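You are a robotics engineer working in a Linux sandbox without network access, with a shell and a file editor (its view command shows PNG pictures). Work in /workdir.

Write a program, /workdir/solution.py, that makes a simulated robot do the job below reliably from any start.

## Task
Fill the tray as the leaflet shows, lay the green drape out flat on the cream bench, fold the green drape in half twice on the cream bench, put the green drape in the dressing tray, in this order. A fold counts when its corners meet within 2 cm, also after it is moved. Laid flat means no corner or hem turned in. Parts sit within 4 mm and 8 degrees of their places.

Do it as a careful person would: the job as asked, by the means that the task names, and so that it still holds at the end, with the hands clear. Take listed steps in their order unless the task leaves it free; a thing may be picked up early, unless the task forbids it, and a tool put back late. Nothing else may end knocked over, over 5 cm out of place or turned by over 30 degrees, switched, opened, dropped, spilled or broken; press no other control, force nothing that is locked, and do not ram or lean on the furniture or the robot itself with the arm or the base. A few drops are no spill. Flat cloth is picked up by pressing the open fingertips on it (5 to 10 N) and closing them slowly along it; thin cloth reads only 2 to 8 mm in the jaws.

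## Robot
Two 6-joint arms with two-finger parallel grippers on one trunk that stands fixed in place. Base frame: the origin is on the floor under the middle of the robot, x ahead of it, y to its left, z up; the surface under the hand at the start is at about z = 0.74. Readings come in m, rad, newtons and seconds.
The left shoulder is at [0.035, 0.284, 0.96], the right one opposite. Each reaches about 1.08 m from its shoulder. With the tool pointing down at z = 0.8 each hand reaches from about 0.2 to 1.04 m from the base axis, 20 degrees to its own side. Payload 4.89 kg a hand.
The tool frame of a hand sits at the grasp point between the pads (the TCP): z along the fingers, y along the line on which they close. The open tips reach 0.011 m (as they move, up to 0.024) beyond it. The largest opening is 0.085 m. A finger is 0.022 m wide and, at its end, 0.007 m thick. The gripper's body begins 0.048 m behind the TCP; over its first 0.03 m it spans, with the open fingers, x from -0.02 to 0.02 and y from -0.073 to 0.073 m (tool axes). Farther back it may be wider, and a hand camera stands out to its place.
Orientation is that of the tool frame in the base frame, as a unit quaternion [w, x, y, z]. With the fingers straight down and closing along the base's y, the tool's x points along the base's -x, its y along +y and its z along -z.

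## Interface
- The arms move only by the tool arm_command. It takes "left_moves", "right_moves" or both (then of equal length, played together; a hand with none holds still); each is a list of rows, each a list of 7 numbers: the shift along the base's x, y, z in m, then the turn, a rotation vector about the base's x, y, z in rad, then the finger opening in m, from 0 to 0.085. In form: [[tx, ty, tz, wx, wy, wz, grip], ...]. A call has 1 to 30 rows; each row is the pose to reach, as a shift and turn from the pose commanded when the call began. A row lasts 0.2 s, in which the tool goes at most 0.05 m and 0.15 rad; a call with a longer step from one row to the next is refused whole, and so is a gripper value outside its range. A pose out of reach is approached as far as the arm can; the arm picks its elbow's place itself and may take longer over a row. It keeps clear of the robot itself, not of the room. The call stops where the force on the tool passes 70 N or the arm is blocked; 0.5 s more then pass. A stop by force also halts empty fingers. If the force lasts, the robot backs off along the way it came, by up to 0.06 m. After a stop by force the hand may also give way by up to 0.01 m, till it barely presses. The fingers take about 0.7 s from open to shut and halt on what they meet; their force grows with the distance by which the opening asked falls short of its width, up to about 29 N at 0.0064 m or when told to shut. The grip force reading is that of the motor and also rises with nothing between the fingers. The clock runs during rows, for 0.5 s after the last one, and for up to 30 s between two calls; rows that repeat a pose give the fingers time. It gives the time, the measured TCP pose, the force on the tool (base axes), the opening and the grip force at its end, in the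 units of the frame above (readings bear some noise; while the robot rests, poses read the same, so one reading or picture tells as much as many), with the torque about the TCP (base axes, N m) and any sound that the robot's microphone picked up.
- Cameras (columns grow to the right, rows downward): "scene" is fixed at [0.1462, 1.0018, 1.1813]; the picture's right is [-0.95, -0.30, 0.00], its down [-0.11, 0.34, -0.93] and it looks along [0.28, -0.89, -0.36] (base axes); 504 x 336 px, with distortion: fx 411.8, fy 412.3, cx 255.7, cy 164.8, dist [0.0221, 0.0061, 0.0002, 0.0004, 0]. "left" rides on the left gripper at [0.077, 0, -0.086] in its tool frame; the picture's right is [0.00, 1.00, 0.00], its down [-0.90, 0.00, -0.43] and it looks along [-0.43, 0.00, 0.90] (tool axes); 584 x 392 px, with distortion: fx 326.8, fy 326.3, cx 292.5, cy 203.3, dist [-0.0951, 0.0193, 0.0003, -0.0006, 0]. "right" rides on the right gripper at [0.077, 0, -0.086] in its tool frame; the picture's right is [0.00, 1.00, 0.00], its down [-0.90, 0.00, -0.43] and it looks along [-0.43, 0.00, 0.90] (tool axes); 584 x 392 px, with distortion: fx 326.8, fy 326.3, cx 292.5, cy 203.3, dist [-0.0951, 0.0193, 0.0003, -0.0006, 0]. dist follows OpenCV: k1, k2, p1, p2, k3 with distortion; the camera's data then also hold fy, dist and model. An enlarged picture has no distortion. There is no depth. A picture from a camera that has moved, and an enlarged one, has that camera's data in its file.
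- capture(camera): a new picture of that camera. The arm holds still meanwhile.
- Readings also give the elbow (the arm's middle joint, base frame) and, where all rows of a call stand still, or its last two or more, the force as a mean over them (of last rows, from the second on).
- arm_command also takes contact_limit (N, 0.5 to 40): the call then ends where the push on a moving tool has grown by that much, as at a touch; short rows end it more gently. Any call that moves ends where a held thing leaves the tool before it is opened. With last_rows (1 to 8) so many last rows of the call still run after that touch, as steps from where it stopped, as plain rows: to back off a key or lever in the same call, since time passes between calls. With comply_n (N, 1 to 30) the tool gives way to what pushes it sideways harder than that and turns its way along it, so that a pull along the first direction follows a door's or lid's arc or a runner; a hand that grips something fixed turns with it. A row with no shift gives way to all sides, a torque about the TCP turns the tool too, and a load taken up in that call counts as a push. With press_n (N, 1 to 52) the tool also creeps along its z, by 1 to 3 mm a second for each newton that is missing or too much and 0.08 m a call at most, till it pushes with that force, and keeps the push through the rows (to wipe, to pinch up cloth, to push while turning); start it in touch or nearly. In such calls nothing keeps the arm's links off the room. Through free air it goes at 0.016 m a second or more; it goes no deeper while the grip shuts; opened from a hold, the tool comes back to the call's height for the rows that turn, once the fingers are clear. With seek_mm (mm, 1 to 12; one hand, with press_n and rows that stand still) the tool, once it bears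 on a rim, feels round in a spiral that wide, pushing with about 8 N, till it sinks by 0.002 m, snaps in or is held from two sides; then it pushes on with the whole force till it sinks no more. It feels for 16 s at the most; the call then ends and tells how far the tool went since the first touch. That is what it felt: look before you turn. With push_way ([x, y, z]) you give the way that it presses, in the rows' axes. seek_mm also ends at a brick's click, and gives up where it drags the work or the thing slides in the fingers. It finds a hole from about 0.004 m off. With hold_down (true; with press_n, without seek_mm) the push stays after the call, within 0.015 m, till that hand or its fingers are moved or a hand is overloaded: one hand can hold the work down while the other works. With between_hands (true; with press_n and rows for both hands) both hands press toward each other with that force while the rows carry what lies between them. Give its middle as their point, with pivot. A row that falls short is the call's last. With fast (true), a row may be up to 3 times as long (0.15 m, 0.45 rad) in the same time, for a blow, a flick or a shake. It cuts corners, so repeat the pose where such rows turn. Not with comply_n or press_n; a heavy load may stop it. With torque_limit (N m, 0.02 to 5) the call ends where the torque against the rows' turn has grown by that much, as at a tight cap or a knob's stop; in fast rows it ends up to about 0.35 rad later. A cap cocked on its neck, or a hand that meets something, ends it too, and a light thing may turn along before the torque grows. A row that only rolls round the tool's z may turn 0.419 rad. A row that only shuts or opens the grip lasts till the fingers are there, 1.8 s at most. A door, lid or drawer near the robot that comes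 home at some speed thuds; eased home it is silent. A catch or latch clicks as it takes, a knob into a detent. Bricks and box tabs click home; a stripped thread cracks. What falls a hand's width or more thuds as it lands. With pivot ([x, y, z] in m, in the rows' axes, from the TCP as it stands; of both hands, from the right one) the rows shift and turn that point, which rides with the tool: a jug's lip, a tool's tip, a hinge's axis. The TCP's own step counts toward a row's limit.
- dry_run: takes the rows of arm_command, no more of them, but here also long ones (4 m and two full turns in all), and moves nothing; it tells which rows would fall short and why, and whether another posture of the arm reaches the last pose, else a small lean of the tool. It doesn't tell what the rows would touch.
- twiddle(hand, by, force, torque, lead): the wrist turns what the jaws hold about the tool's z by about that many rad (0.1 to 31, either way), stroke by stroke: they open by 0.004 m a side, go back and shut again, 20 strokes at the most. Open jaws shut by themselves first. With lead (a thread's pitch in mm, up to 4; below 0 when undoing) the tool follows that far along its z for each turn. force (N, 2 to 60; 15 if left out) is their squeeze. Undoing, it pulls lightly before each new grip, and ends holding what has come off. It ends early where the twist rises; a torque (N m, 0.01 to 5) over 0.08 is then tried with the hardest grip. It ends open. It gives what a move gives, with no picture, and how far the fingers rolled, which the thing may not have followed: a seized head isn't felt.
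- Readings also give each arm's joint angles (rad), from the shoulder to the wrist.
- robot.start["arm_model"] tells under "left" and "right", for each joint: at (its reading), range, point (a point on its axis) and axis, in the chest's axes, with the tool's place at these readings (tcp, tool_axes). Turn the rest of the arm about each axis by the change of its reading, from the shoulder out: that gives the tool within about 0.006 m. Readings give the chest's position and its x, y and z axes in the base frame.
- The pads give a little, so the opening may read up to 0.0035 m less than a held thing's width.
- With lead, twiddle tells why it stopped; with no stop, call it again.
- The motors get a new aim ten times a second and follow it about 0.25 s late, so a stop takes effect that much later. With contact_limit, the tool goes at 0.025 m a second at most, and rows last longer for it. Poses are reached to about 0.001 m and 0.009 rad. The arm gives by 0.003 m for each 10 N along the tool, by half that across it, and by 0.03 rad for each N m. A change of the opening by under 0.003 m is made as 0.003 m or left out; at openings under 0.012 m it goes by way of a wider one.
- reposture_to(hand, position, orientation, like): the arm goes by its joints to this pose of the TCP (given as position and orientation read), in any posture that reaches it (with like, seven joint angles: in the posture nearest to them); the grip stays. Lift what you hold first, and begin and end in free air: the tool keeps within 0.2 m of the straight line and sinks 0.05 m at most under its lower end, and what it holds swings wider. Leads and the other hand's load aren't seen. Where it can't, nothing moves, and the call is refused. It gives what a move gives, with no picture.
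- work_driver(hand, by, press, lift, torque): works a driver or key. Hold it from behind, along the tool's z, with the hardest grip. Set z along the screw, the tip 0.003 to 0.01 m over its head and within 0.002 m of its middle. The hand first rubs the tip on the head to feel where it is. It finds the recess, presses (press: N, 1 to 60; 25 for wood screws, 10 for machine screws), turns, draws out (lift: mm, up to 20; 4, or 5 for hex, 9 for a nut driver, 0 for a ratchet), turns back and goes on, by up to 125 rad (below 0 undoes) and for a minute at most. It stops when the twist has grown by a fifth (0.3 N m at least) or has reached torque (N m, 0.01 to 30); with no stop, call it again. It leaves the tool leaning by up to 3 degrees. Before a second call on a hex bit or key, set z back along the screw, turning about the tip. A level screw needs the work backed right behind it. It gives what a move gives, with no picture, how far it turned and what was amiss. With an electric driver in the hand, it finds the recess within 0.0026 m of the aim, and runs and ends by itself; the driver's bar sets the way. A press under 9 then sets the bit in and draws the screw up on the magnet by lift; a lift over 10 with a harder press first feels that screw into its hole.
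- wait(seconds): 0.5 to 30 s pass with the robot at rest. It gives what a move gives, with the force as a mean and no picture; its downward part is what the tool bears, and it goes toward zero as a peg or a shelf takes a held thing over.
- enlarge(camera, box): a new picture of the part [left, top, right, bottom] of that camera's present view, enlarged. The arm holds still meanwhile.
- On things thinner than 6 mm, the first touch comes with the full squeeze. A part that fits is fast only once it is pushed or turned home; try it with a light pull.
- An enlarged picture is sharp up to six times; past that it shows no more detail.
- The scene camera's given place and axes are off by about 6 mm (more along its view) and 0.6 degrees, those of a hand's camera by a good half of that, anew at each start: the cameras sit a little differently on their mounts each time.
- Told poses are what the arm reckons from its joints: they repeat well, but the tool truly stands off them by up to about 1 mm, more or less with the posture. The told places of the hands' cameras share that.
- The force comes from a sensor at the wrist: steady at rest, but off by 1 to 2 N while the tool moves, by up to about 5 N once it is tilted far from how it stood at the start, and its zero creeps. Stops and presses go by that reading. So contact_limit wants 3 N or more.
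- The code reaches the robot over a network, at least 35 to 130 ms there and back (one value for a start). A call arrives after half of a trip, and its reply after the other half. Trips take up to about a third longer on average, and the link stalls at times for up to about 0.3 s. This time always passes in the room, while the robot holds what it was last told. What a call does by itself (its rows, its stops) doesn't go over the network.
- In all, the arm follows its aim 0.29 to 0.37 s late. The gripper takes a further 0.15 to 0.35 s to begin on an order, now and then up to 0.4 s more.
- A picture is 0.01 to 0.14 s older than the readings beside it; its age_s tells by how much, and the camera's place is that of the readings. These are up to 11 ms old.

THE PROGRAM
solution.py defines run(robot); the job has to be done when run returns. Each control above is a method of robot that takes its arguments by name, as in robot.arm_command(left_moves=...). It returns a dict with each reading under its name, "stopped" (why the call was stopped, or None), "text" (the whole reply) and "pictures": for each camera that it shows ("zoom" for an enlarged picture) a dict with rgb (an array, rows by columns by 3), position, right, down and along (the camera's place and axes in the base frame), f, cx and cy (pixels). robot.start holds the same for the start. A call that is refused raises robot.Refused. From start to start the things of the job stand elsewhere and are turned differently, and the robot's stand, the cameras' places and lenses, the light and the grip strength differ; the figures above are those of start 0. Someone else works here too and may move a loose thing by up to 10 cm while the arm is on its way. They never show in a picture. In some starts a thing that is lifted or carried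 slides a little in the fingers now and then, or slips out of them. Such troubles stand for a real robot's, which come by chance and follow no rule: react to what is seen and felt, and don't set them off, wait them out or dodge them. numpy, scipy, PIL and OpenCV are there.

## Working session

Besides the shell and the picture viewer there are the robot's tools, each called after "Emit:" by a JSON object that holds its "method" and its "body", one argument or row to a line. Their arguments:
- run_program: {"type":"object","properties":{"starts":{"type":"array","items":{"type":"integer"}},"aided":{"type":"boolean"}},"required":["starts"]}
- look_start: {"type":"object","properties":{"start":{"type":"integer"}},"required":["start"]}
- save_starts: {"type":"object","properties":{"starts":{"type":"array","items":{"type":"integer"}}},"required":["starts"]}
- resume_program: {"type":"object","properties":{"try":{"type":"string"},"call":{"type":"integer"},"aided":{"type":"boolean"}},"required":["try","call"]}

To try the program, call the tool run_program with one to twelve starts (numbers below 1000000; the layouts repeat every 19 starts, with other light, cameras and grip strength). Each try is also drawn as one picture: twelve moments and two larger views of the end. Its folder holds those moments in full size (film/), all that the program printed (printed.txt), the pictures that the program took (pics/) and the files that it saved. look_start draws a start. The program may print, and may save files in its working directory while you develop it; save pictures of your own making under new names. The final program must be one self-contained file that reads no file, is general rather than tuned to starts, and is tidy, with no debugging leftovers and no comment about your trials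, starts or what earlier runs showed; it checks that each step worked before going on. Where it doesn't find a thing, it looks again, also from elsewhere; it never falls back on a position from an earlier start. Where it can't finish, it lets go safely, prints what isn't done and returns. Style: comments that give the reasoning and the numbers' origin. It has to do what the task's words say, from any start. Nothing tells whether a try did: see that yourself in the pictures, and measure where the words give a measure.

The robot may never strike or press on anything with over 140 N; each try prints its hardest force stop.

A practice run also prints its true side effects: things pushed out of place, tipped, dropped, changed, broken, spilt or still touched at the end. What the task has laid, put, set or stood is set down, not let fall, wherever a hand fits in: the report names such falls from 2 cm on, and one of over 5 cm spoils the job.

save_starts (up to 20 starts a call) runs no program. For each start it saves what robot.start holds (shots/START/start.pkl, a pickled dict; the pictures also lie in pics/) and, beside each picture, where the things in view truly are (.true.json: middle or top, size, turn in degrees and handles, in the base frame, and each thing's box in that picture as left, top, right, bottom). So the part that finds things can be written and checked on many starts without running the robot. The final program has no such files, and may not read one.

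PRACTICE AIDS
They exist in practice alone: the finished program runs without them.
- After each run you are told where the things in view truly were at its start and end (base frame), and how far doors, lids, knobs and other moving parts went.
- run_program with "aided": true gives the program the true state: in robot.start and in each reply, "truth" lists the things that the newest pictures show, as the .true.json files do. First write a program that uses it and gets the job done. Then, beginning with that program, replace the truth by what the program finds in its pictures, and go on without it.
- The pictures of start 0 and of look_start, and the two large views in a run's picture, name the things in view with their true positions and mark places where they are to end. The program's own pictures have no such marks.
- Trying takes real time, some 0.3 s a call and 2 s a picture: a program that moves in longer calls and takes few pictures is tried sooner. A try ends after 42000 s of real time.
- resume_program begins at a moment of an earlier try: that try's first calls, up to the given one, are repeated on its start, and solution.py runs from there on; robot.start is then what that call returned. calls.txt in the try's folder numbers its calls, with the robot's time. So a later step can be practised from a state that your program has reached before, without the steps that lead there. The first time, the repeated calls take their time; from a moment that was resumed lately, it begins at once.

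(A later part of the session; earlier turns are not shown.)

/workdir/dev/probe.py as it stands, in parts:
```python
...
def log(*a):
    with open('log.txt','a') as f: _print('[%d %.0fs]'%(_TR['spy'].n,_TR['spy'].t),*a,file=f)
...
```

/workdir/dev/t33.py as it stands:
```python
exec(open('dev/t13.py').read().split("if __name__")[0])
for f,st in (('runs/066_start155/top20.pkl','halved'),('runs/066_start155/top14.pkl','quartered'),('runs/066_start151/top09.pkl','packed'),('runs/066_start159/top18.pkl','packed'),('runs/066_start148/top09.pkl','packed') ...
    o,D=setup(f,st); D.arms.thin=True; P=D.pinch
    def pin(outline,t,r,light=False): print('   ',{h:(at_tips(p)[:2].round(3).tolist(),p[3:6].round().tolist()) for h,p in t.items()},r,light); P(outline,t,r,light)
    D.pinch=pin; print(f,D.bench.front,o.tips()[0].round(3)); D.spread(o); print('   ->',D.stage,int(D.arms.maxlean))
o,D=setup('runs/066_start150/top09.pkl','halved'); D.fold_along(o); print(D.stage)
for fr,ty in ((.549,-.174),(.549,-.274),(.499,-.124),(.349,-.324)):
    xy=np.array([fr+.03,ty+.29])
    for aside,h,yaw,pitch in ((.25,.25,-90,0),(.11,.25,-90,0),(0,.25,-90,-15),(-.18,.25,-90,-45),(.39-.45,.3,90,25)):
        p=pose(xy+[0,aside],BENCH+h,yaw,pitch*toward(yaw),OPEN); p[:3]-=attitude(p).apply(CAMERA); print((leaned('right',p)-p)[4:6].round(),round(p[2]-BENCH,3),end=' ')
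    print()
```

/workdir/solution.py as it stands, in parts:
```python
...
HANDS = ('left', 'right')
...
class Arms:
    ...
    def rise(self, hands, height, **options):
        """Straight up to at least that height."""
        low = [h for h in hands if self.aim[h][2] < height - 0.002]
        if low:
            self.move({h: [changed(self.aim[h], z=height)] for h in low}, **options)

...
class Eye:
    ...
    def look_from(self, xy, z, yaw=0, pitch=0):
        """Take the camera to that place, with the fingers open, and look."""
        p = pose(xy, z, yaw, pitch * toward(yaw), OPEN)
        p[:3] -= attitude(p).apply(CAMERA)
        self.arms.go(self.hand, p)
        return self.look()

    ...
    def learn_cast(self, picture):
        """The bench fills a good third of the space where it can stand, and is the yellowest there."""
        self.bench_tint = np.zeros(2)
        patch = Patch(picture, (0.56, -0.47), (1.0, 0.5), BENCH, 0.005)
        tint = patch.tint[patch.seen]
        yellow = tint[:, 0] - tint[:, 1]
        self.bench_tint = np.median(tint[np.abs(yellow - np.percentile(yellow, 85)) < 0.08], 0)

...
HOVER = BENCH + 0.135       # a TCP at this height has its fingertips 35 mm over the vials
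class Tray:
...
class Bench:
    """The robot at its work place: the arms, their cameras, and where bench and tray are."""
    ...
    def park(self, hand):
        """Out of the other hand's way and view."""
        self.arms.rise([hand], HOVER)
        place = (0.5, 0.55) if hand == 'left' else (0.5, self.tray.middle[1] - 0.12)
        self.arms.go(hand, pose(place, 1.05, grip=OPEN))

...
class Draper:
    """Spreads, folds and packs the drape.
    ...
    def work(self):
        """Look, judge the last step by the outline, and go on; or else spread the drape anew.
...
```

```bash
cd /workdir && cat src/20_parts.py src/30_fill.py
```

```text
# ---------------------------------------------------------------- the tray and the parts

# Colours as (tint, spread), with the bench at tint 0.
STEEL = (-0.08, 0.26), (0.25, 0.18)
INSERT_BLUE = (-0.41, 0.70), (0.18, 0.14)
CAP_BLUE = (-0.62, 0.72), (0.32, 0.25)
CAP_YELLOW = (0.15, -1.2), (0.22, 0.65)
CAP_RED = (0.95, 0.05), (0.45, 0.25)

# The tray is 0.27 by 0.40 and 0.022 high, with a floor 0.004 thick. Places in it are taken
# from its middle: the insert fills its right third, and the drape goes beside that.
TRAY_HALF = np.array([0.135, 0.2])
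TRAY_TOP, TRAY_FLOOR = BENCH + 0.022, BENCH + 0.004
INSERT_MIDDLE, INSERT_SIZE = np.array([0, -0.135]), np.array([0.262, 0.122])
DRAPE_PLACE = np.array([0, 0.06])

# A part is recognised by its top: the colour, radius and depth of its cap, or a pot's inside.
# `grasp` is the TCP's height over its foot: the pads take the straight wall near the top.
Part = namedtuple('Part', 'name colour top_radius top_depth radius height grasp hole')
PARTS = [       # in the leaflet's order, each with the hole that the leaflet gives it
    Part('first gallipot', STEEL, 0.0255, 0, 0.025, 0.040, 0.042, (-0.008, -0.112)),
    Part('second gallipot', STEEL, 0.0255, 0, 0.025, 0.040, 0.042, (-0.088, -0.112)),
    Part('iodine vial', CAP_YELLOW, 0.011, 0.012, 0.016, 0.078, 0.055, (0.082, -0.105)),
    Part('spirit vial', CAP_BLUE, 0.011, 0.012, 0.016, 0.078, 0.055, (0.082, -0.165)),
    Part('suture tube', CAP_RED, 0.013, 0.012, 0.013, 0.077, 0.055, (-0.048, -0.172)),
]
HOLES = np.array([part.hole for part in PARTS])
HOVER = BENCH + 0.135       # a TCP at this height has its fingertips 35 mm over the vials


class Tray:
    def __init__(self, middle, yaw):
        self.middle, self.yaw = middle, yaw

    def at(self, xy):
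        return self.middle + turned(xy, self.yaw)

    def gap(self, xy):
        """How far outside the tray's rim these points are; below 0 inside it."""
        return np.max(np.abs(turned(xy - self.middle, -self.yaw)) - TRAY_HALF, -1)

    def ground(self, xy):
        """The height of what a thing at that place rests on."""
        if self.gap(xy) > 0:
            return BENCH
        on_insert = turned(xy - self.middle, -self.yaw)[1] < INSERT_MIDDLE[1] + INSERT_SIZE[1] / 2
        return TRAY_TOP if on_insert else TRAY_FLOOR


def find_insert(picture):
    """The tray's place to some 5 mm, from the outline of its blue insert."""
    patch = Patch(picture, (0.3, -0.75), (1.15, 0.1), TRAY_TOP, 0.002)
    mask = cv2.morphologyEx((patch.like(INSERT_BLUE) > 0.3).astype(np.uint8), cv2.MORPH_CLOSE,
                            np.ones((3, 3)))
    for outline in patch.outlines(mask)[:4]:
        middle, size, angle = cv2.minAreaRect(outline.astype(np.float32))
        if np.abs(sorted(size, reverse=True) - INSERT_SIZE).max() < 0.025:
            yaw = (angle + (90 if size[0] > size[1] else 0)) % 180 - 90
            return Tray(middle - turned(INSERT_MIDDLE, yaw), yaw)
    return None


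def find_hole(picture, part, guess, leeway):
    def not_insert(patch):
        blue = patch.rgb[..., 2] - patch.rgb[..., 0]
        return np.clip(1 - blue / max(np.percentile(blue, 70), 1), 0, 1)

    xy, step = match_round(picture, guess, TRAY_TOP, part.radius + 0.0012, TRAY_TOP - TRAY_FLOOR,
                           leeway, not_insert, hollow=True)
    return xy if step > 0.3 else None


def find_top(picture, part, guess, leeway, foot=BENCH):
    xy, step = match_round(picture, guess, foot + part.height, part.top_radius, part.top_depth,
                           leeway, lambda patch: patch.like(part.colour))
    return xy if step > 0.45 else None


def find_discs(patch, part, allowed):
    """Where a survey shows that part's top: a disc of its colour with none of it around."""
    reach = int((part.top_radius + 0.012) / patch.pixel)
    away = np.hypot(*np.mgrid[-reach:reach + 1, -reach:reach + 1]) * patch.pixel
    disc, ring = away < part.top_radius - 0.001, away > part.top_radius + 0.004
    score = cv2.filter2D(patch.like(part.colour), -1, disc / disc.sum() - ring / ring.sum())
    score[~allowed] = 0
    found = []
    while score.max() > 0.55:
        found.append(patch.xy[np.unravel_index(score.argmax(), score.shape)])
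        score[distance(patch.xy, found[-1]) < 0.04] = 0
    return found


def edges(image, faint):
    """Edges as complex numbers of twice their angle, so that light and dark count alike.

    Their size goes from 0 to 1 as the step for each pixel passes `faint`."""
    image = np.atleast_3d(image).astype(np.float32)
    slope = [gaussian_filter(image, (1, 1, 0), order) for order in ((1, 0, 0), (0, 1, 0))]
    field = np.mean((slope[0] + 1j * slope[1]) ** 2, -1)
    return field / (np.abs(field) + faint ** 2)


def find_alike(picture, part, low, high, ground, pixel):
    """Places between those corners that look like the part, upright or on its side, best first.

    It may lie on steel, so its outline is matched, and the colour only of a cap. Each place is
    (match from 0 to 1, middle, heading from its top to its foot or None if it stands)."""
    reach = np.arange(-round(0.05 / pixel), round(0.05 / pixel) + 1) * pixel
    grid, found = np.stack(np.meshgrid(reach, reach, indexing='ij'), -1), []
    for z, headings in ((part.height, [None]), (part.radius, range(0, 360, 6))):
        patch = Patch(picture, low, high, ground + z, pixel)
        seen = cv2.erode(patch.seen.astype(np.uint8), np.ones((7, 7)))
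        field, colour = edges(np.log(patch.rgb + 4), 0.012) * seen, patch.like(part.colour)
        scores = []
        for to_foot in headings:
            if to_foot is None:
                shape = cap = distance(grid, 0) < part.top_radius
            else:
                along, aside = np.moveaxis(turned(grid, -to_foot) + [part.height / 2, 0], -1, 0)
                # A vial reaches its full width two cap depths under its top.
                width = np.interp(along, [1.4 * part.top_depth, 2 * part.top_depth],
                                  [part.top_radius, part.radius])
                shape = (along > 0) & (along < part.height) & (np.abs(aside) < width)
                cap = shape & (along < part.top_depth)
            rim = edges(shape, 0.3)
            rim /= np.abs(rim).sum()
            if to_foot is not None and not part.top_depth:
                # A lying pot looks nearly square, but its highlights run along its axis.
                rim = 0.7 * rim - 0.5 * np.exp(2j * np.radians(to_foot)) * shape / shape.sum()
            score = fftconvolve(field, np.conj(rim)[::-1, ::-1], 'same').real
            if part.top_depth:
                score = (score + cv2.filter2D(colour, -1, cap / cap.sum())) / 2
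            scores.append(score)
        best, which = np.max(scores, 0), np.argmax(scores, 0)
        peaks = np.argwhere((best > 0.4) & (best == maximum_filter(best, len(reach) // 2)))
        found += [(best[i, j], patch.xy[i, j], headings[which[i, j]]) for i, j in peaks]
    return sorted(found, key=lambda place: -place[0])


def find_changed(picture, before, part, low, high):
    """Where the part may have got to: places that look like it, and did not look so before."""
    now, then = [Patch(p, low, high, BENCH + part.radius, 0.002) for p in (picture, before)]
    both, ratio = now.seen & then.seen, np.log((now.rgb + 4) / (then.rgb + 4))
    # The median is the change of exposure. What stood still differs by up to 0.06, a part by 0.12 or more.
    change = gaussian_filter(np.abs(ratio - np.median(ratio[both], 0)).mean(-1) * both, 7)
    places = [(match, change[now.index(xy)], xy)
              for match, xy, _ in find_alike(picture, part, low, high, BENCH, 0.002)]
    places.sort(key=lambda place: -place[0] - 3 * min(place[1], 0.2))
    return [xy for _, changed_by, xy in places if changed_by > 0.08]


def find_front(picture, guess_y):
    """The x of the bench's front edge: the nearest line behind which all is cream."""
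    patch = Patch(picture, (0.3, guess_y - 0.25), (0.7, guess_y + 0.45), BENCH, 0.001)
    cream = patch.like(((0, 0), (0.08, 0.09))).sum(1) / np.maximum(patch.seen.sum(1), 1)
    rising = gaussian_filter1d(cream, 2, order=1)
    return patch.xy[np.argmax(rising > 0.6 * rising.max()) + 2, 0, 0]


class Bench:
    """The robot at its work place: the arms, their cameras, and where bench and tray are."""

    def __init__(self, robot):
        self.arms = Arms(robot)
        self.eyes = {hand: Eye(self.arms, hand) for hand in HANDS}
        self.tray = None
        self.front = None           # the x of the bench's front edge
        self.first_survey = None

    def park(self, hand):
        """Out of the other hand's way and view."""
        self.arms.rise([hand], HOVER)
        now, gap = self.arms.aim[hand], distance(*[self.arms.aim[h][:3] for h in HANDS])
        side, y = (1, 0.55) if hand == 'left' else (-1, self.tray.middle[1] - 0.12)
        # Straight aside first: a wrist that turns within 0.25 of the other would strike it.
        aside = [changed(now, now[:2] + [0, side * 0.14])] if gap < 0.25 else []
        self.arms.go(hand, *aside, pose((0.5, y), 1.05, grip=OPEN))

    def find_tray(self):
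        """Look for the tray; a place known more exactly is kept unless the tray has moved."""
        self.arms.rise(['right'], HOVER)
        eye = self.eyes['right']
        for place in ((0.5, -0.33), (0.4, -0.2), (0.4, -0.5), (0.62, -0.33)):
            picture = eye.look_from(place, 1.3)
            if self.front is None:
                eye.learn_cast(picture)
            tray = find_insert(picture)
            if tray:
                if self.front is None or distance(tray.at(HOLES), self.tray.at(HOLES)).max() > 0.008:
                    self.tray = tray
                return picture
        raise Snag('the tray is not to be seen')

    def learn_right_camera(self, overview):
        """The holes leave 1 mm of play, less than the camera is off: fit it to those holes."""
        eye, sightings = self.eyes['right'], []
        pictures = [eye.look_from(self.tray.at(INSERT_MIDDLE) - 0.11 * toward(yaw), 1.016, yaw)
                    for yaw in (-80, 0, 90)]
        for picture in pictures + [overview]:
            holes = [find_hole(picture, part, self.tray.at(part.hole), 0.018) for part in PARTS]
            which = [i for i, hole in enumerate(holes) if hole is not None]
            if len(which) >= 3:
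                sightings.append((picture, which, np.array([holes[i] for i in which])))
        if len(sightings) < 3:
            raise Snag('the holes of the insert are not to be seen')
        self.tray = Tray(*eye.learn_mount(sightings, HOLES, TRAY_TOP))
        for picture, which, _ in sightings:
            i = which[0]
            hole = find_hole(picture, PARTS[i], self.tray.at(HOLES[i]), 0.018)
            if hole is None or distance(hole, self.tray.at(HOLES[i])) > 0.003:
                eye.mount = np.zeros(6)
                raise Snag('the views of the tray disagree')

    def survey(self, shift=(0, 0)):
        """A picture of the tray and the strip of bench around it."""
        self.arms.rise(['right'], HOVER)
        place = self.tray.middle + [-0.2, 0.05] + shift
        return self.eyes['right'].look_from(place, 1.28, pitch=-15)

    def get_bearings(self):
        self.park('left')
        self.learn_right_camera(self.find_tray())
        self.first_survey = self.survey()
        self.front = find_front(self.first_survey, self.tray.middle[1])


class Filler:
    """Puts the five parts into the insert with the right hand."""

    VIEWPOINTS = (0, 0), (0.1, 0.15), (0.1, -0.15)

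    def __init__(self, bench):
        self.bench, self.arms, self.eye = bench, bench.arms, bench.eyes['right']
        self.tried, self.placed = [], []
        self.others = []        # (xy, top height) of what stands about, from the latest survey
        self.held = None        # the part in the fingers, and the pose in which it was taken

    # -- looking

    def strip(self, more=0):
        """Two corners of the area in which parts are looked for; `more` is for one that rolled off."""
        front, y = self.bench.front, self.bench.tray.middle[1]
        return (front - 0.04, y - 0.42 - more), (front + 0.42 + more, y + 0.6)

    def within(self, xy):
        """On the bench, but off the leaflet behind the tray, which pictures the same parts."""
        back, aside = np.moveaxis(xy - [self.bench.front, self.bench.tray.middle[1]], -1, 0)
        return (back > 0) & ((back < 0.39) | (np.abs(aside) > 0.33))

    def standing(self, picture, part):
        patch = Patch(picture, *self.strip(), BENCH + part.height, 0.0015)
        return find_discs(patch, part, (self.bench.tray.gap(patch.xy) > 0) & self.within(patch.xy))

    def note_others(self, picture, xy):
        self.others = [(other, BENCH + kind.height) for kind in PARTS[1:]
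                       for other in self.standing(picture, kind) if distance(other, xy) > 0.03]
        self.others += [(self.bench.tray.at(p.hole), TRAY_FLOOR + p.height) for p in self.placed]

    def locate(self, part):
        """Where it stands on the bench: first from afar, then from right over it."""
        for shift in self.VIEWPOINTS:
            picture = self.bench.survey(shift)
            for xy in self.standing(picture, part):
                self.note_others(picture, xy)
                for _ in range(3):
                    self.arms.go('right', self.hover(part, xy))
                    guess, xy = xy, find_top(self.eye.look(), part, xy, 0.025)
                    if xy is None:
                        raise Snag(f'the {part.name} is not where it was')
                    if distance(xy, guess) < 0.006:
                        return xy
        raise Snag(f'the {part.name} is not to be seen')

    def inspect(self, part, xy):
        """From right over that place: the part's middle and the heading to its foot, or None."""
        for _ in range(2):
            found = find_alike(self.eye.look_at(xy), part, xy - 0.08, xy + 0.08,
                               self.bench.tray.ground(xy), 0.001)
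            # A top seen from above matches well; a lying part may lean on something, and match less.
            found = [(middle, to_foot) for match, middle, to_foot in found
                     if match > (0.65 if to_foot is None else 0.5) and distance(middle, xy) < 0.035]
            if not found:
                return None
            xy, to_foot = found[0]
        if to_foot is not None and not part.top_depth:
            to_foot = max(to_foot, to_foot + 180, key=lambda way: self.end_shade(part, xy, way))
        return xy, to_foot

    def end_shade(self, pot, xy, way):
        """How bright one end of a lying pot looks; the open end is far darker than the foot."""
        picture = self.eye.look_at(xy, 0.1 * toward(way))
        end = picture.around(xy + pot.height / 2 * toward(way), 0.004,
                             self.bench.tray.ground(xy) + pot.radius, 0.001)
        return end.rgb.mean() / picture.rgb.mean()

    def is_seated(self, part):
        """Seen from aside, the part's top stands well off the hole, which is as round."""
        hole = self.bench.tray.at(part.hole)
        self.arms.rise(['right'], HOVER)
        found = find_alike(self.eye.look_at(hole, (-0.16, 0)), part, hole - 0.06, hole + 0.06,
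                           TRAY_FLOOR, 0.001)
        return any(match > 0.6 and to_foot is None and distance(xy, hole) < 0.01
                   for match, xy, to_foot in found)

    # -- handling

    def hover(self, part, xy):
        """Over it, at the yaw at which the open fingers keep clear of the rim and of other parts."""
        def room(yaw):
            fingers = xy + np.outer([-0.05, 0.05], toward(yaw + 90))
            gaps = [distance(fingers, other).min() - 0.025 for other, _ in self.others]
            return min(0.025, np.abs(self.bench.tray.gap(fingers)).min(), *gaps)
        return pose(xy, HOVER, max((0, 30, -30, 60, -60, 90), key=room), grip=2 * part.radius + 0.024)

    def squeeze(self, part):
        self.arms.grip(['right'], 0)
        self.held = part, self.arms.aim['right']
        if abs(self.arms.width('right') - 2 * part.radius) > 0.0035:
            self.let_go()
            raise Snag(f'the fingers missed the {part.name}')

    def pick(self, part, hover, z):
        """Down to that height, or to just short of what the fingertips meet, and grip."""
        self.arms.go('right', hover)
        if self.arms.go('right', changed(hover, z=z), step=0.02, contact_limit=8):
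            self.arms.go('right', changed(self.arms.aim['right'], rise=0.003))
            if self.arms.aim['right'][2] > z + 0.025:
                self.arms.rise(['right'], HOVER)
                raise Snag(f'something is in the way at the {part.name}')
        self.squeeze(part)

    def carry(self, xy, yaw=0):
        """To that place, 2 cm over whatever is on the way and no higher, in case it slips."""
        part, start = self.held[0], self.arms.aim['right']
        tops = [top for other, top in self.others if off_segment(other, start[:2], xy) < 0.07]
        z = max(tops + [TRAY_TOP]) + 0.02 + part.grasp
        self.arms.go('right', changed(start, z=max(z, start[2])), pose(xy, z, yaw), hold=part.radius)

    def lower(self, z):
        """Down till the part touches, which it should at that height; gives by how much it is higher."""
        self.arms.go('right', changed(self.arms.aim['right'], z=z - 0.004), step=0.005, contact_limit=5,
                     hold=self.held[0].radius)
        return self.arms.aim['right'][2] - z

    def let_go(self):
        part, self.held = self.held[0], None
        self.arms.grip(['right'], 2 * part.radius + 0.016)
        self.arms.rise(['right'], HOVER)

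    def put_back(self):
        """After a mishap: set down what is still held where it was taken."""
        if self.held and self.arms.width('right') > self.held[0].radius:
            taken = self.held[1]
            self.carry(taken[:2], taken[YAW])
            self.arms.go('right', changed(taken, z=self.arms.aim['right'][2]))
            self.lower(taken[2])
            self.let_go()
        self.held = None

    def stand_up(self, part, xy, to_foot):
        """Lay the part on the tray's free floor, grip it aslant there, and turn it upright.

        The hand pitches between 35 and -55 degrees: farther, its camera or its body would touch."""
        stem = max(part.height / 2, 0.031)      # from the foot, which must land before the fingers
        over_ground, spot = TIP + 0.004, self.bench.tray.at((-0.06, 0.09))
        yaw = (to_foot + 90) % 180 - 90
        pitches = (35, -55) if abs(wrapped(to_foot - yaw)) < 90 else (-55, 35)
        lying, upright = [pose(spot, TRAY_FLOOR + over_ground, -90, pitch * toward(-90)) for pitch in pitches]
        hover = pose(xy + (part.height / 2 - stem) * toward(to_foot), HOVER, yaw, grip=2 * part.radius + 0.018)
        self.pick(part, hover, self.bench.tray.ground(xy) + over_ground)
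        self.carry(spot, -90)
        self.lower(lying[2])
        self.arms.grip(['right'], 2 * part.radius + 0.008)
        self.arms.go('right', changed(lying, grip=2 * part.radius + 0.008))
        self.squeeze(part)
        self.arms.go('right', changed(lying, rise=0.04), changed(upright, rise=0.04), hold=part.radius)
        self.lower(TRAY_FLOOR + stem - 0.008)
        self.let_go()
        return spot

    def retrieve(self, part):
        """Where a part stands that has slipped or been moved, once it is upright; else None."""
        for shift in self.VIEWPOINTS:
            picture = self.bench.survey(shift)
            places = [xy for xy in find_changed(picture, self.bench.first_survey, part, *self.strip(0.16))
                      if self.within(xy) and all(distance(xy, self.bench.tray.at(p.hole)) > 0.025
                                                 for p in self.placed)]
            for guess in places[:3]:
                found = self.inspect(part, guess)
                if found:
                    self.note_others(picture, found[0])
                    if found[1] is not None:
                        found = self.inspect(part, self.stand_up(part, *found))
                    if not found or found[1] is not None:
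                        raise Snag(f'the {part.name} does not stand')
                    return found[0]
            if self.standing(picture, part):
                break
        return None

    def insert(self, part):
        hole = self.bench.tray.at(part.hole)
        # From a little beyond the hole the camera sees it past the part's foot.
        self.carry(hole + [0.03 if part.top_depth else 0.045, 0])
        hole = find_hole(self.eye.look(), part, hole, 0.01)
        if hole is None:
            raise Snag(f'the hole for the {part.name} is not where it was')
        self.bench.tray.middle = self.bench.tray.middle + hole - self.bench.tray.at(part.hole)
        above = self.arms.aim['right']
        self.arms.go('right', changed(above, hole), pose(hole, TRAY_TOP + part.grasp + 0.015),
                     step=0.03, hold=part.radius)
        if self.lower(TRAY_FLOOR + part.grasp) > 0.008:
            self.arms.go('right', *[self.arms.aim['right']] * 3, press_n=10, seek_mm=4, hold=part.radius)
            if self.arms.aim['right'][2] - part.grasp > TRAY_TOP - 0.004:
                raise Snag(f'the {part.name} did not go into its hole')
        self.let_go()

    def place(self, part):
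        again = part in self.tried
        self.tried.append(part)
        if again:
            self.put_back()
            self.bench.find_tray()
        if not (again and self.is_seated(part)):
            xy = self.retrieve(part) if again else None
            xy = self.locate(part) if xy is None else xy
            in_a_hole = distance(self.bench.tray.at(HOLES), xy).min() < 0.012
            ground = TRAY_FLOOR if in_a_hole else self.bench.tray.ground(xy)
            self.pick(part, self.hover(part, xy), ground + part.grasp)
            self.insert(part)
            if not self.is_seated(part):
                raise Snag(f'the {part.name} does not sit in its hole')
        self.placed.append(part)

    def check(self):
        """Keep only those as placed that are still seen in their holes."""
        self.bench.park('left')
        self.bench.find_tray()
        self.placed = [part for part in self.placed if self.is_seated(part)]
```

```bash
cd /workdir && cat dev/probe.py dev/track.py dev/batchB.py dev/build.sh dev/xs.sh dev/t12.py dev/x_tent.py
```

```text
# ================= dev probe (not part of the final program)
import time as _time
_T0=_time.time(); _TR={}
def _truth(name): return [t for t in _TR.get('last',[]) if name in t['name']]
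def _safe(f,*a,**k):
    try: f(*a,**k)
    except Exception as e: log('probe error',repr(e))
def _wrap(cls,name,after=None,before=None):
    f=getattr(cls,name)
    def g(self,*a,**k):
        if before: _safe(before,self,*a,**k)
        r=f(self,*a,**k)
        if after: _safe(after,self,r,*a,**k)
        return r
    setattr(cls,name,g)
class _Spy:
    def __init__(s,r): s._r=r; s.n=0; s.start=r.start; s.Refused=r.Refused; _TR['last']=r.start.get('truth',[]); _TR['spy']=s; s.t=0
    def __getattr__(s,k):
        f=getattr(s._r,k)
        def g(**a):
            o=f(**a); s.n+=1; s.t=o.get('time',s.t)
            if k=='capture' and 'truth' in o: _TR['last']=o['truth']
            if k=='arm_command' and o['stopped'] and 'as much as' not in o['stopped']: log('STOP',o['stopped'][:110],o['left_grip_width'],o['right_grip_width'])
            if k=='arm_command' and 'out of reach' in o['text']: log('SHORT',[l[:230] for l in o['text'].split('\n') if 'out of reach' in l])
            if k=='arm_command' and 'press_n' in a: _TR.setdefault('press',[]).append([(h[0],round(o[h+'_ft_force'][2],1),round(o[h+'_position'][2]*1000-740,1),round(o[h+'_grip_width']*1000,1)) for h in HANDS if h+'_moves' in a])
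            if k=='dry_run' and 'short' in o['text']: log('dry',o['text'][:130])
            return o
        return g
def log(*a):
    with open('log.txt','a') as f: _print('[%d %.0fs]'%(_TR['spy'].n,_TR['spy'].t),*a,file=f)
_print=print
def print(*a): log('>>',*a)
_run=run
def run(robot):
    try: _run(_Spy(robot))
    except Exception as e:
        import traceback; log(traceback.format_exc()); _print('CRASH',repr(e)[:100])
    finally: log('END t',_TR['spy'].t,'real',int(_time.time()-_T0))
mm=lambda v:np.round(np.array(v,float)*1000,1).tolist()
def _near(name,xy):
    T=_truth(name.split()[1 if 'pot' in name else 0]); return min(T,key=lambda t:distance(t['centre'][:2],xy)) if T else None
def _a(s,r): log('tray',s.tray.middle.round(4),round(s.tray.yaw,2),'front',round(s.front,3),'mount',np.degrees(s.eyes['right'].mount[:3]).round(2),mm(s.eyes['right'].mount[3:]))
_wrap(Bench,'get_bearings',_a)
def _a(s,r,part,*a):
    p=np.array(s.arms.state['right_position']); t=_near(part.name,p[:2]); log('picked',part.name,'err',t and mm(p[:2]-t['centre'][:2]),s.arms.width('right'),'yaw',s.arms.aim['right'][3].round())
_wrap(Filler,'pick',_a)
_wrap(Filler,'lower',lambda s,r,z:log('lowered',mm(r)))
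_fa=find_alike
def find_alike(*a):
    r=_fa(*a); _TR['alike']=r; return r
def _a(s,r,part):
    hole=s.bench.tray.at(part.hole); t=_near(part.name,hole)
    log('seated',part.name,r,[(round(float(m),2),int(1000*distance(xy,hole)),h) for m,xy,h in _TR['alike'][:3]],t and (mm(t['centre'][:2]-hole),t['centre'][2],t['tilt']))
_wrap(Filler,'is_seated',_a)
def _a(s,r,part,xy):
    t=_near(part.name,xy); log('inspect',part.name,mm(xy),r and (mm(r[0]),r[1]),[(round(float(m),2),int(1000*distance(q,xy)),h) for m,q,h in _TR['alike'][:3]],t and (mm(t['centre']),t['tilt']))
_wrap(Filler,'inspect',_a)
_wrap(Filler,'stand_up',lambda s,r,*a:log('stood up'))
def _dr():
    t=_truth('green drape'); return t[0] if t else None
def _pairs(c):
    c=np.array(c); D=sorted(distance(c[i],c[j]) for i in range(4) for j in range(i)); return [int(d*1000) for d in D]
def _a(s,o):
    d=_dr(); _TR['n']=_TR.get('n',0)+1; f=s.bench.front; y=s.bench.tray.middle[1]
    im=o.patch.rgb[:,:,::-1].astype(np.uint8).copy()
    if s.stage in ('kite','open','misfolded'):
        for pr in s.pairs(o)[:1]:
            for i,col in zip(pr,((0,255,255),(255,255,0))): cv2.circle(im,tuple(int(v) for v in o.patch.index(o.at(i))[::-1]),9,col,2)
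    import pickle; pickle.dump(dict(rgb=o.patch.rgb.astype(np.uint8),seen=o.patch.seen,low=o.patch.low,tint=s.bench.eyes['left'].bench_tint,front=f,tray=s.bench.tray.middle,truth=d),open('top%02d.pkl'%_TR['n'],'wb'))
    im=cv2.resize(im[30:600,(0 if o.middle[1]<y+.2 else 390):][::-1,::-1][:,-730:],None,fx=.5,fy=.5,interpolation=cv2.INTER_AREA)
    y0=y-.25+(0 if o.middle[1]<y+.2 else .39)+.73
    if d:
        for k,c in enumerate(d['own_corners']):
            q=(int((y0-c[1])*500),int((f+.52-c[0])*500)); cv2.circle(im,q,1,(0,0,255),-1); cv2.putText(im,str(k),(q[0]+3,q[1]-3),0,0.4,(0,0,255))
    cv2.imwrite('top%02d_%d.png'%(_TR['n'],_TR['spy'].n),im)
    log('VIEW',_TR['n'],s.stage,'area %.2f'%(o.area/SIDE**2),'sides',[int(v*1000) for v in o.sides()],'flaw',int(o.flaw()*1000),'shear',round(o.shear()*1000,1),d and ('open',d['lies_open'],'dist',_pairs(d['own_corners'])))
_wrap(Draper,'view',_a)
_wrap(Draper,'learn_left_camera',lambda s,r:log('left mount',np.degrees(s.bench.eyes['left'].mount[:3]).round(2),mm(s.bench.eyes['left'].mount[3:])))
def _b(s,hands,low=None):
    log('pinch',s.stage,{h:(mm(s.arms.width(h)),int(s.arms.aim[h][YAW]),s.arms.aim[h][TILT].round().tolist()) for h in hands}); log('   press',_TR.pop('press',None))
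_wrap(Draper,'check_grip',None,_b)
_wrap(Bench,'__init__',lambda s,r,robot:_TR.update(aided='truth' in robot.start))

_wrap(Draper,'clearance',lambda s,r,f:log('clearance',mm(r),_dr() and mm(min(c[2] for c in _dr()['own_corners'])-BENCH)))
def _a(s,r,t,*a):
    if not r: log('  not possible',{h:(None if q is None else q[:6].round(2).tolist()) for h,q in t.items()})
_wrap(Draper,'possible',_a)



# ---- dev: follow the true corners through folds and packing; keep the close-ups
import pickle as _pk
def _corners(s,tag):
    if not _TR.get('aided'): return
    for h in HANDS:
        _TR['last']=[]; s.bench.eyes[h].look()
        if _dr(): break
    else:
        s.arms.robot.capture(camera='scene')
    d=_dr(); log('TRACK',tag,d and d['own_corners'],[mm(s.arms.width(h)) for h in HANDS],[at_tips(s.arms.aim[h])[:3].round(4).tolist() for h in HANDS])
def _mode(name):
    f=getattr(Draper,name)
    def g(s,*a,**k):
        _TR['mode']=name
        try: return f(s,*a,**k)
        finally: _TR['mode']=None
    setattr(Draper,name,g)
for _n in ('fold_across','fold_along','pack'): _mode(_n)
_on=lambda:_TR.get('mode')
_wrap(Draper,'hang',lambda s,r,*a:_on() and _corners(s,_on()+' hung'))
_ci=CloseUp.__init__
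def _c2(s,picture,xy,half,z):
    _TR.setdefault('cu',[]).append(dict(shot=picture.shot,xy=xy,half=half,z=z,mount=picture.eye.mount,tint=picture.eye.bench_tint))
    _ci(s,picture,xy,half,z); _TR['cu'][-1].update(steps=s.steps,tip=s.tip(250),slope=s.slope)
CloseUp.__init__=_c2
def _keep(name):
    f=getattr(Draper,name)
    def g(s,o):
        _TR['cu']=[]; d=_dr(); r=None
        try:
            r=f(s,o); return r
        finally:
            c=d and np.array(d['own_corners'])
            _pk.dump(dict(stage=s.stage,views=_TR['cu'],truth=d,result=r,tips=o.tips()),open('%s%02d.pkl'%(name,_TR['n']),'wb'))
            if name=='curl': log('CURL',r and mm(r),'true',d and mm(c[distance(c[:,:2],o.tips()[3]).argmin(),2]-BENCH))
            else: log('GAP',r and mm(r),'true',d and (mm(max(distance(a,b) for a in c for b in c)),mm(np.ptp(c,axis=0))))
    setattr(Draper,name,g)
_keep('curl'); _keep('mismatch')


# ---- dev: fill only, with the fingers opening by themselves in mid-carry
_carry=Filler.carry; _dropped=set()
def _c(s,xy,yaw=0):
    part=s.held[0]; rng=_TR['rng']
    if part.name in _TR['victims'] and part.name not in _dropped:
        _dropped.add(part.name); a=s.arms; start=a.aim['right']
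        z=TRAY_TOP+.02+part.grasp; t=rng.uniform(.1,.9); mid=start[:2]+(xy-start[:2])*t
        tops=[top for other,top in s.others if off_segment(other,start[:2],xy)<.07]; z=max(tops+[TRAY_TOP])+.02+part.grasp
        tilt=rng.choice([0,35,45])*toward(start[YAW])*-1
        a.go('right',changed(start,z=z),pose(mid,z,start[YAW],tilt)); a.grip(['right'],.075); a.grip(['right'],0.075); log('DROPPED',part.name,round(t,2),tilt.round())
        a.go('right',pose(mid,z+.06,start[YAW],grip=.075)); a.grip(['right'],0)
        raise Snag('the load slipped out of the fingers')
    return _carry(s,xy,yaw)
Filler.carry=_c

ROUNDS=26
def _a(s,r,robot):
    _TR['rng']=rng=np.random.default_rng(int(abs(robot.start['right_position'][0])*1e5))
    _TR['victims']=[PARTS[rng.choice([0,1,1,2,3])].name] if rng.random()<.7 else []
_wrap(Bench,'__init__',_a)
#!/bin/bash
# build.sh [extra dev files]: solution.py = src/*.py + extras
cd /workdir; cat src/*.py "$@" > solution.py; python3 -c "import ast;ast.parse(open('solution.py').read())"
#!/bin/bash
cd /workdir; (cat src/*.py; echo "P=$1"; cat dev/probe.py ${2:-dev/x_steps.py}) > solution.py; python3 -c "import ast;ast.parse(open('solution.py').read())"
# offline: pairs/holds on saved top pkl files
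import sys,glob,pickle; sys.path.insert(0,'dev')
exec(''.join(open(f).read() for f in sorted(glob.glob('src/[1-5]*.py'))))
def outline(f):
    d=pickle.load(open(f,'rb')); p=Patch.__new__(Patch); p.low=d['low']; p.pixel=.001; p.rgb=d['rgb'].astype(np.float32); p.seen=d['seen']
    p.xy=p.low+np.stack(np.meshgrid(*map(np.arange,p.seen.shape),indexing='ij'),-1)*.001
    l=np.log(p.rgb+4); p.tint=l[...,::2]-l[...,1:2]-d['tint']
    b=Bench.__new__(Bench); b.arms=None; b.front=d['front']; b.tray=Tray(d['tray'],0); return Outline(p),Draper(b),d['truth']
if __name__=='__main__':
  for s,n,st in ((39,3,'kite'),(44,3,'kite'),(43,4,'kite'),(39,5,'open'),(42,5,'open'),(46,6,'open'),(43,6,'open'),(43,7,'open')):
    o,D,t=outline(f'runs/029_start{s}/top{n:02d}.pkl'); D.stage=st; b,e=D.lane(); D.let_go_at=np.array([e,b[1]])
    oc=np.array(t['own_corners'])[:,:2]
    for r,l in D.pairs(o)[:1]:
        print(s,n,[(int(distance(oc,o.at(i)).argmin()),int(distance(oc,o.at(i)).min()*1000)) for i in (r,l)],[({h:None if p is None else (int(p[3]),int(np.hypot(*p[4:6]))) for h,p in T.items()},[int(v) for v in W.values()]) for T,W in D.holds(o,r,l)][:2])


def _snap(d,tag):
    S=_TR.setdefault('snap',[]); a=d.arms; ims=[]
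    ims.append(cv2.resize(a.robot.enlarge(camera='right',box=[292-120,150,292+120,310])['pictures']['zoom']['rgb'][:,:,::-1],(360,240),interpolation=cv2.INTER_AREA)[::-1,::-1])
    txt='%s %s'%(tag,[mm(a.width(h)) for h in HANDS]); log('STEP',txt,'tips',[round(1000*(at_tips(a.aim[h])[2]-BENCH),1) for h in HANDS],_cs(d))
    im=np.vstack(ims).astype(float); im=np.clip(im*110/max(np.percentile(im[...,1],50),1),0,255).astype(np.uint8).copy(); cv2.putText(im,txt,(3,14),0,.42,(0,0,255)); S.append(im)
    T=S+[S[0]*0]*(-len(S)%5); cv2.imwrite('steps.png',np.vstack([np.hstack(T[i:i+5]) for i in range(0,len(T),5)]))
def _cs(d):
    for h in HANDS:
        _TR['last']=[]; d.bench.eyes[h].look()
        if _dr(): break
    else: return None
    c=np.array(_dr()['own_corners'])
    if 'order' not in _TR:
        o=np.argsort(-c[:,1]); _TR['order']=sorted(o[:2],key=lambda i:-c[i,2])+sorted(o[2:],key=lambda i:-c[i,2])
    return dict(zip(('T1','B1','T2','B2'),np.round((c[_TR['order']]-[0,0,BENCH])*1000).astype(int).tolist())),'D',int(1000*max(distance(p,q) for p in c for q in c))
def _run(robot):
    bench = Bench(robot)
    bench.tray=Tray(np.array([0.7252,-0.2243]),-0.71); bench.front=front=0.449
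    bench.eyes['left'].mount=np.r_[np.radians([-0.12,-0.17,-0.03]),np.array([2.0,-1.3,-0.3])/1000]
    d = Draper(bench); d.stage='halved'; a=d.arms; aim=a.aim; d.still_there=lambda *k:True
    log('STEP',P); outline=d.view(); log('STEP start',_cs(d))
    near, far = outline.middle_line(0, 3, 1, 2); along=unit(far-near)
    near=near+P.get('aim',0)*turned(along,90); far=far+P.get('aim2',0)*turned(along,90); log('STEP mid',mm(near),mm(far))
    T={'left':d.pinch_pose('left',far-P.get('il',.016)*along,heading(along),-12),'right':d.pinch_pose('right',near+P.get('ir',.016)*along,heading(along),12)}
    H=HANDS
    for st in P['steps'].split():
        k,v=st[0],[float(x)/1000 for x in st[1:].rstrip('!').split(',') if x]
        if k in 'LRB': H={'L':['left'],'R':['right'],'B':HANDS}[k]
        if k=='w': a.move({h:q[:2]+[changed(q[1],rise=-.02)] for h,q in d.approach(T,v[0]).items()})
        if k=='d':
            if H==['right']: d.approach=lambda t,o,f=d.approach:{h:[changed(q[1],rise=-.02),changed(q[1],rise=-.02),q[2]] for h,q in f(t,o).items()}
            d.touch_down(outline,{h:T[h] for h in H},v[0],v[1]*1000)
        if k=='g': a.go('right',changed(T['right'],rise=v[1],grip=v[0]),step=.01)
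        if k=='c': a.grip(H,v[0],rows=int(v[1]*1000),**d.press)
        if k=='s': a.grip(H,0)
        if k=='u': a.move({h:[changed(aim[h],rise=v[0])] for h in H},step=v[1])
        if k=='a':
            s=_TR.setdefault('s0',aim['left'].copy()); z=v[0]; a.go('left',changed(s,s[:2]-along*(.18-np.sqrt(.18**2-z*z))*v[1]*1000,rise=z),step=.006)
        if k=='e': a.move({h:[changed(aim[h],T[h][:2],T[h][2]+v[0])] for h in HANDS},step=v[1])
        if k=='o': a.grip(H,v[0],rows=int(v[1]*1000))
        if k=='p': d.press['press_n']=v[0]*1000; a.move({h:[aim[h]]*int(v[1]*1000) for h in H},**d.press)
        if k=='h': hung=d.hang(d.lane()[0],SIDE/2)
        if k=='l':
            lead=v[0] if v else 0; end=front+.21
            d.carry({h:[changed(p,(x+lead*(h=='left'),p[1]),BENCH+z+lead*up*(h=='left')) for x,z,up in ((front-.025,.2,1),(front-.025,.06,1),(front+.04,.04,.5),(end-.03,.03,0),(end,.014,0))] for h,p in hung.items()}); d.release(HANDS)
        if k=='v': d.stage='quartered'; d.view()
        if st.endswith('!'): _snap(d,st[:-1])
        elif k in 'hl': log('STEP',k,[mm(a.width(h)) for h in HANDS],_cs(d))
```

```bash
cd /workdir && sed -i '1s/.split("if __name__")\[0\]/.rsplit("if __name__",1)[0]/' dev/t33.py && python3 dev/t33.py; python3 dev/t13.py
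```

```text
runs/066_start155/top20.pkl 0.3980000000000001 [0.435 0.   ]
    {'right': ([0.467, 0.038], [1.0, 12.0, 0.0]), 'left': ([0.579, 0.037], [1.0, -12.0, -0.0])} {'left': (0.0017, 0.014), 'right': (0.0017, 0.0033)} True
   -> open 12
runs/066_start155/top14.pkl 0.3980000000000001 [ 0.444 -0.012]
    {'right': ([0.473, 0.02], [-0.0, 12.0, -0.0]), 'left': ([0.592, 0.021], [-0.0, -12.0, 0.0])} {'left': (0.0017, 0.0033), 'right': (0.0017, 0.0033)} True
   -> open 12
runs/066_start151/top09.pkl 0.4010000000000001 [ 0.567 -0.336]
    {'left': ([0.611, -0.178], [-49.0, 0.0, -0.0])} {'left': (0.0017, 0.014)} True
   -> kite 6
runs/066_start159/top18.pkl 0.5500000000000003 [ 0.723 -0.22 ]
    {'left': ([0.747, -0.05], [-44.0, 0.0, -0.0])} {'left': (0.0017, 0.014)} True
   -> kite 6
runs/066_start148/top09.pkl 0.49900000000000017 [ 0.67  -0.141]
    {'left': ([0.854, -0.138], [-43.0, 12.0, -11.0])} {'left': (0.0017, 0.014)} True
   -> kite 23
runs/066_start157/top05.pkl 0.5500000000000003 [ 0.785 -0.078]
    {'right': ([0.605, 0.204], [-154.0, -0.0, -0.0]), 'left': ([0.937, 0.35], [20.0, 0.0, 0.0])} {'left': (0.0017, 0.014), 'right': (0.0017, 0.014)} False
   -> open 16
runs/066_start150/top09.pkl 0.4000000000000001 [0.438 0.148]
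    {'right': ([0.471, 0.186], [1.0, 12.0, 0.0]), 'left': ([0.584, 0.187], [1.0, -12.0, -0.0])} {'left': (0.0017, 0.014), 'right': (0.0017, 0.0033)} True
   -> open 16
quartered
[0. 0.] 0.164 [0. 0.] 0.164 [0. 0.] 0.147 [0. 0.] 0.135 [0. 0.] 0.255 
[0. 0.] 0.164 [0. 0.] 0.164 [0. 0.] 0.147 [0. 0.] 0.135 [0. 0.] 0.255 
[1. 2.] 0.164 [0. 0.] 0.164 [0. 0.] 0.147 [0. 0.] 0.135 [0. 0.] 0.255 
[0. 0.] 0.164 [0. 0.] 0.164 [0. 0.] 0.147 [0. 0.] 0.135 [0. 0.] 0.255 
43 2 lay_kite None kite 105 16 {'left': [0.93, 0.43, 0.84, -122.0, 0.0, 0.0, 0.05], 'right': [0.5, -0.3, 1.05, 0.0, 0.0, 0.0, 0.08]}
44 2 lay_kite None kite 99 0 {'left': [0.73, 0.53, 0.84, -122.0, 0.0, 0.0, 0.05], 'right': [0.5, -0.3, 1.05, 0.0, 0.0, 0.0, 0.08]}
43 4 lay_by_two True open 148 20 {'left': [0.94, 0.35, 0.85, 90.0, 0.0, -12.0, 0.05], 'right': [0.94, -0.02, 0.85, 90.0, 10.9, 17.03, 0.05]}
43 6 lay_by_two True open 119 28 {'left': [0.93, 0.33, 0.85, 45.0, 17.68, 17.68, 0.05], 'right': [0.93, -0.01, 0.85, 0.0, 14.5, 6.77, 0.05]}
43 7 lay_by_two True open 119 31 {'left': [0.93, 0.34, 0.85, 20.0, 27.25, 9.92, 0.05], 'right': [0.93, -0.01, 0.85, 0.0, 14.5, 6.77, 0.05]}Traceback (most recent call last):
  File "/workdir/dev/t13.py", line 17, in <module>
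    o,D=setup(f'runs/029_start{s}/top{n:02d}.pkl',st); r=getattr(D,fn)(o); print(s,n,fn,r,D.stage,D.arms.rows,int(D.arms.maxlean),{h:a.round(2).tolist() for h,a in D.arms.aim.items()})
                                                         ~~~~~~~~~~~~~^^^
  File "<string>", line 1510, in fold_across
  File "<string>", line 1258, in pinch
  File "<string>", line 1247, in check_grip
Snag: the fingers did not take the cloth as they should
```

```bash
cd /workdir && grep -h "mount" runs/032_start89/log.txt runs/048_start89/log.txt; cat dev/x_pack.py | head -30; ls runs | tail -20
```

```text
[11 17s] tray [ 0.7252 -0.2243] -0.71 front 0.449 mount [ 0.06 -0.25 -0.47] [3.4, -1.5, -11.0]
[90 141s] left mount [-0.12 -0.17 -0.03] [2.0, -1.3, -0.3]


_c0=_corners
def _corners(s,tag):
    _c0(s,tag)
    if tag[5:] in ('shut','hung','laid','free'): s.bench.eyes['right'].look()
def _run(robot):
    bench = Bench(robot)
    bench.tray=Tray(np.array([0.7252,-0.2243]),-0.71); bench.front=0.449
    bench.eyes['right'].mount=np.r_[np.radians([0.06,-0.25,-0.47]),np.array([3.4,-1.5,-11.0])/1000]
    bench.eyes['left'].mount=np.r_[np.radians([-0.12,-0.17,-0.03]),np.array([2.0,-1.3,-0.3])/1000]
    bench.eyes['right'].learn_cast(bench.eyes['right'].look_from((0.5,-0.33),1.3))
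    d = Draper(bench); d.stage='quartered'
    log('PARAM',P)
    d.pack(d.view()); _corners(d,'pack free')
064_start136
064_start137
065_start138
065_start140
065_start141
065_start142
065_start144
065_start147
066_start148
066_start149
066_start150
066_start151
066_start152
066_start153
066_start154
066_start155
066_start156
066_start157
066_start158
066_start159
```

```bash
cd /workdir && cat > dev/x_gate.py <<'EOF'


ROUNDS=P['rounds']
_neat=Draper.is_neat
def _n(s,o):
    r=_neat(s,o); log('NEAT',s.stage,r)
    return r and s.stage not in P['reject']
Draper.is_neat=_n
def _run(robot):
    bench = Bench(robot)
    bench.tray=Tray(np.array([0.7252,-0.2243]),-0.71); bench.front=0.449; _TR['aided']=True
    bench.eyes['right'].mount=np.r_[np.radians([0.06,-0.25,-0.47]),np.array([3.4,-1.5,-11.0])/1000]
    bench.eyes['left'].mount=np.r_[np.radians([-0.12,-0.17,-0.03]),np.array([2.0,-1.3,-0.3])/1000]
    bench.arms.rise(HANDS,HOVER); bench.park('left')
    bench.eyes['right'].learn_cast(bench.eyes['right'].look_from((0.5,-0.33),1.3))
    d = Draper(bench); d.stage=P['stage']
    log('PARAM',P); log('RESULT',d.work())
EOF
(cat src/*.py; echo "P=dict(rounds=5,stage='quartered',reject=['quartered'])"; cat dev/probe.py dev/track.py dev/x_gate.py) > solution.py; python3 -c "import ast;ast.parse(open('solution.py').read())"
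```

```text
(no output)
```

Emit:
{"method": "resume_program", "body": {
  "try": "048_start89",
  "call": 317,
  "aided": true
}}

```text
start 89: the program ran to its end; ended at 792 s after 116 calls; force stops 0; side effects: none; picture: runs/067_start89/film.png
truly, at the start (base frame, m): steel gallipot middle [0.59, 0.136, 0.76], turned -71.0 degrees; steel gallipot middle [0.524, -0.213, 0.76], turned -111.0 degrees; small iodine vial middle [0.541, -0.072, 0.779], turned 180.0 degrees; small spirit vial middle [0.606, -0.468, 0.779], turned 3.0 degrees; capped suture tube middle [0.52, -0.414, 0.778], turned 144.0 degrees; green drape middle [0.741, 0.296, 0.759], its own corners [[0.703, 0.31, 0.741], [0.649, 0.202, 0.741], [0.809, 0.31, 0.741], [0.792, 0.441, 0.741]], 25% lying open; cream bench top [0.823, 0.021, 0.74], turned -90.0 degrees; dressing tray top [0.723, -0.164, 0.744], turned -90.0 degrees; dressing tray middle [0.723, -0.224, 0.751], turned -90.0 degrees
truly, at the end (base frame, m): steel gallipot middle [0.714, -0.336, 0.764], turned -74.0 degrees; steel gallipot middle [0.634, -0.336, 0.764], turned -110.0 degrees; small iodine vial middle [0.805, -0.329, 0.783], turned 180.0 degrees; small spirit vial middle [0.805, -0.389, 0.783], turned -58.0 degrees; capped suture tube middle [0.676, -0.396, 0.782], turned 144.0 degrees; green drape middle [0.743, 0.352, 0.755], its own corners [[0.661, 0.271, 0.75], [0.678, 0.273, 0.746], [0.663, 0.268, 0.741], [0.638, 0.256, 0.749]], 21% lying open; cream bench top [0.823, 0.021, 0.74], turned -90.0 degrees; dressing tray top [0.723, -0.164, 0.744], turned -90.0 degrees; dressing tray middle [0.723, -0.224, 0.751], turned -90.0 degrees; folded teal scrub top middle [0.678, 0.856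, 0.769], turned -89.0 degrees; folded teal scrub top middle [0.674, 0.846, 0.749], turned -91.0 degrees
```

```bash
cd /workdir && grep -v "press" runs/067_start89/log.txt | cut -c1-260; ls runs/067_start89
```

```text
[4 590s] PARAM {'rounds': 5, 'stage': 'quartered', 'reject': ['quartered']}
[7 595s] VIEW 1 quartered area 0.25 sides [196, 190, 198, 194] flaw 3 shear 4.6 ('open', 0.26, 'dist', [2, 5, 7, 10, 11, 13])
[20 607s] GAP 15.5 true (13.5, [11.0, 9.0, 3.0])
[20 607s] NEAT quartered True
[32 631s] pinch misfolded {'left': (7.2, -3, [-12.0, 2.0]), 'right': (4.0, -3, [12.0, -2.0])}
[35 635s] >> Trying again: the fingers did not take the cloth as they should
[39 642s] VIEW 2 misfolded area 0.25 sides [196, 188, 200, 193] flaw 8 shear 8.5 ('open', 0.25, 'dist', [2, 4, 5, 12, 13, 16])
[39 642s] NEAT misfolded False
[53 666s] pinch misfolded {'left': (11.2, -8, [-12.0, 0.0]), 'right': (7.6, -8, [12.0, -3.0])}
[56 670s] >> Trying again: the fingers did not take the cloth as they should
[60 677s] VIEW 3 misfolded area 0.24 sides [195, 180, 196, 194] flaw 14 shear 8.5 ('open', 0.25, 'dist', [3, 10, 11, 12, 13, 20])
[60 677s] NEAT misfolded False
[72 699s] pinch misfolded {'left': (0.0, -133, [-6.0, -10.0]), 'right': (2.0, 36, [10.0, 7.0])}
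[75 703s] >> Trying again: the fingers did not take the cloth as they should
[79 711s] VIEW 4 misfolded area 0.25 sides [190, 191, 200, 199] flaw 16 shear -0.9 ('open', 0.25, 'dist', [8, 11, 11, 12, 18, 22])
[89 734s] pinch misfolded {'left': (4.4, -122, [-12.0, -21.0]), 'right': (4.4, 43, [17.0, 17.0])}
[92 739s] >> Trying again: the fingers did not take the cloth as they should
[96 747s] VIEW 5 misfolded area 0.25 sides [184, 193, 203, 196] flaw 15 shear -3.3 ('open', 0.25, 'dist', [6, 7, 9, 15, 22, 23])
[110 774s] pinch heap {'left': (3.2, -135, [3.0, -2.0])}
[113 782s] clearance 187.1 276.0
[116 792s] RESULT False
[116 792s] END t 791.8 real 2982
calls.txt
film
film.png
log.txt
mismatch01.pkl
pics
printed.txt
solution.py
top01.pkl
top01_7.png
top02.pkl
top02_39.png
top03.pkl
top03_60.png
top04.pkl
top04_79.png
top05.pkl
top05_96.png
```

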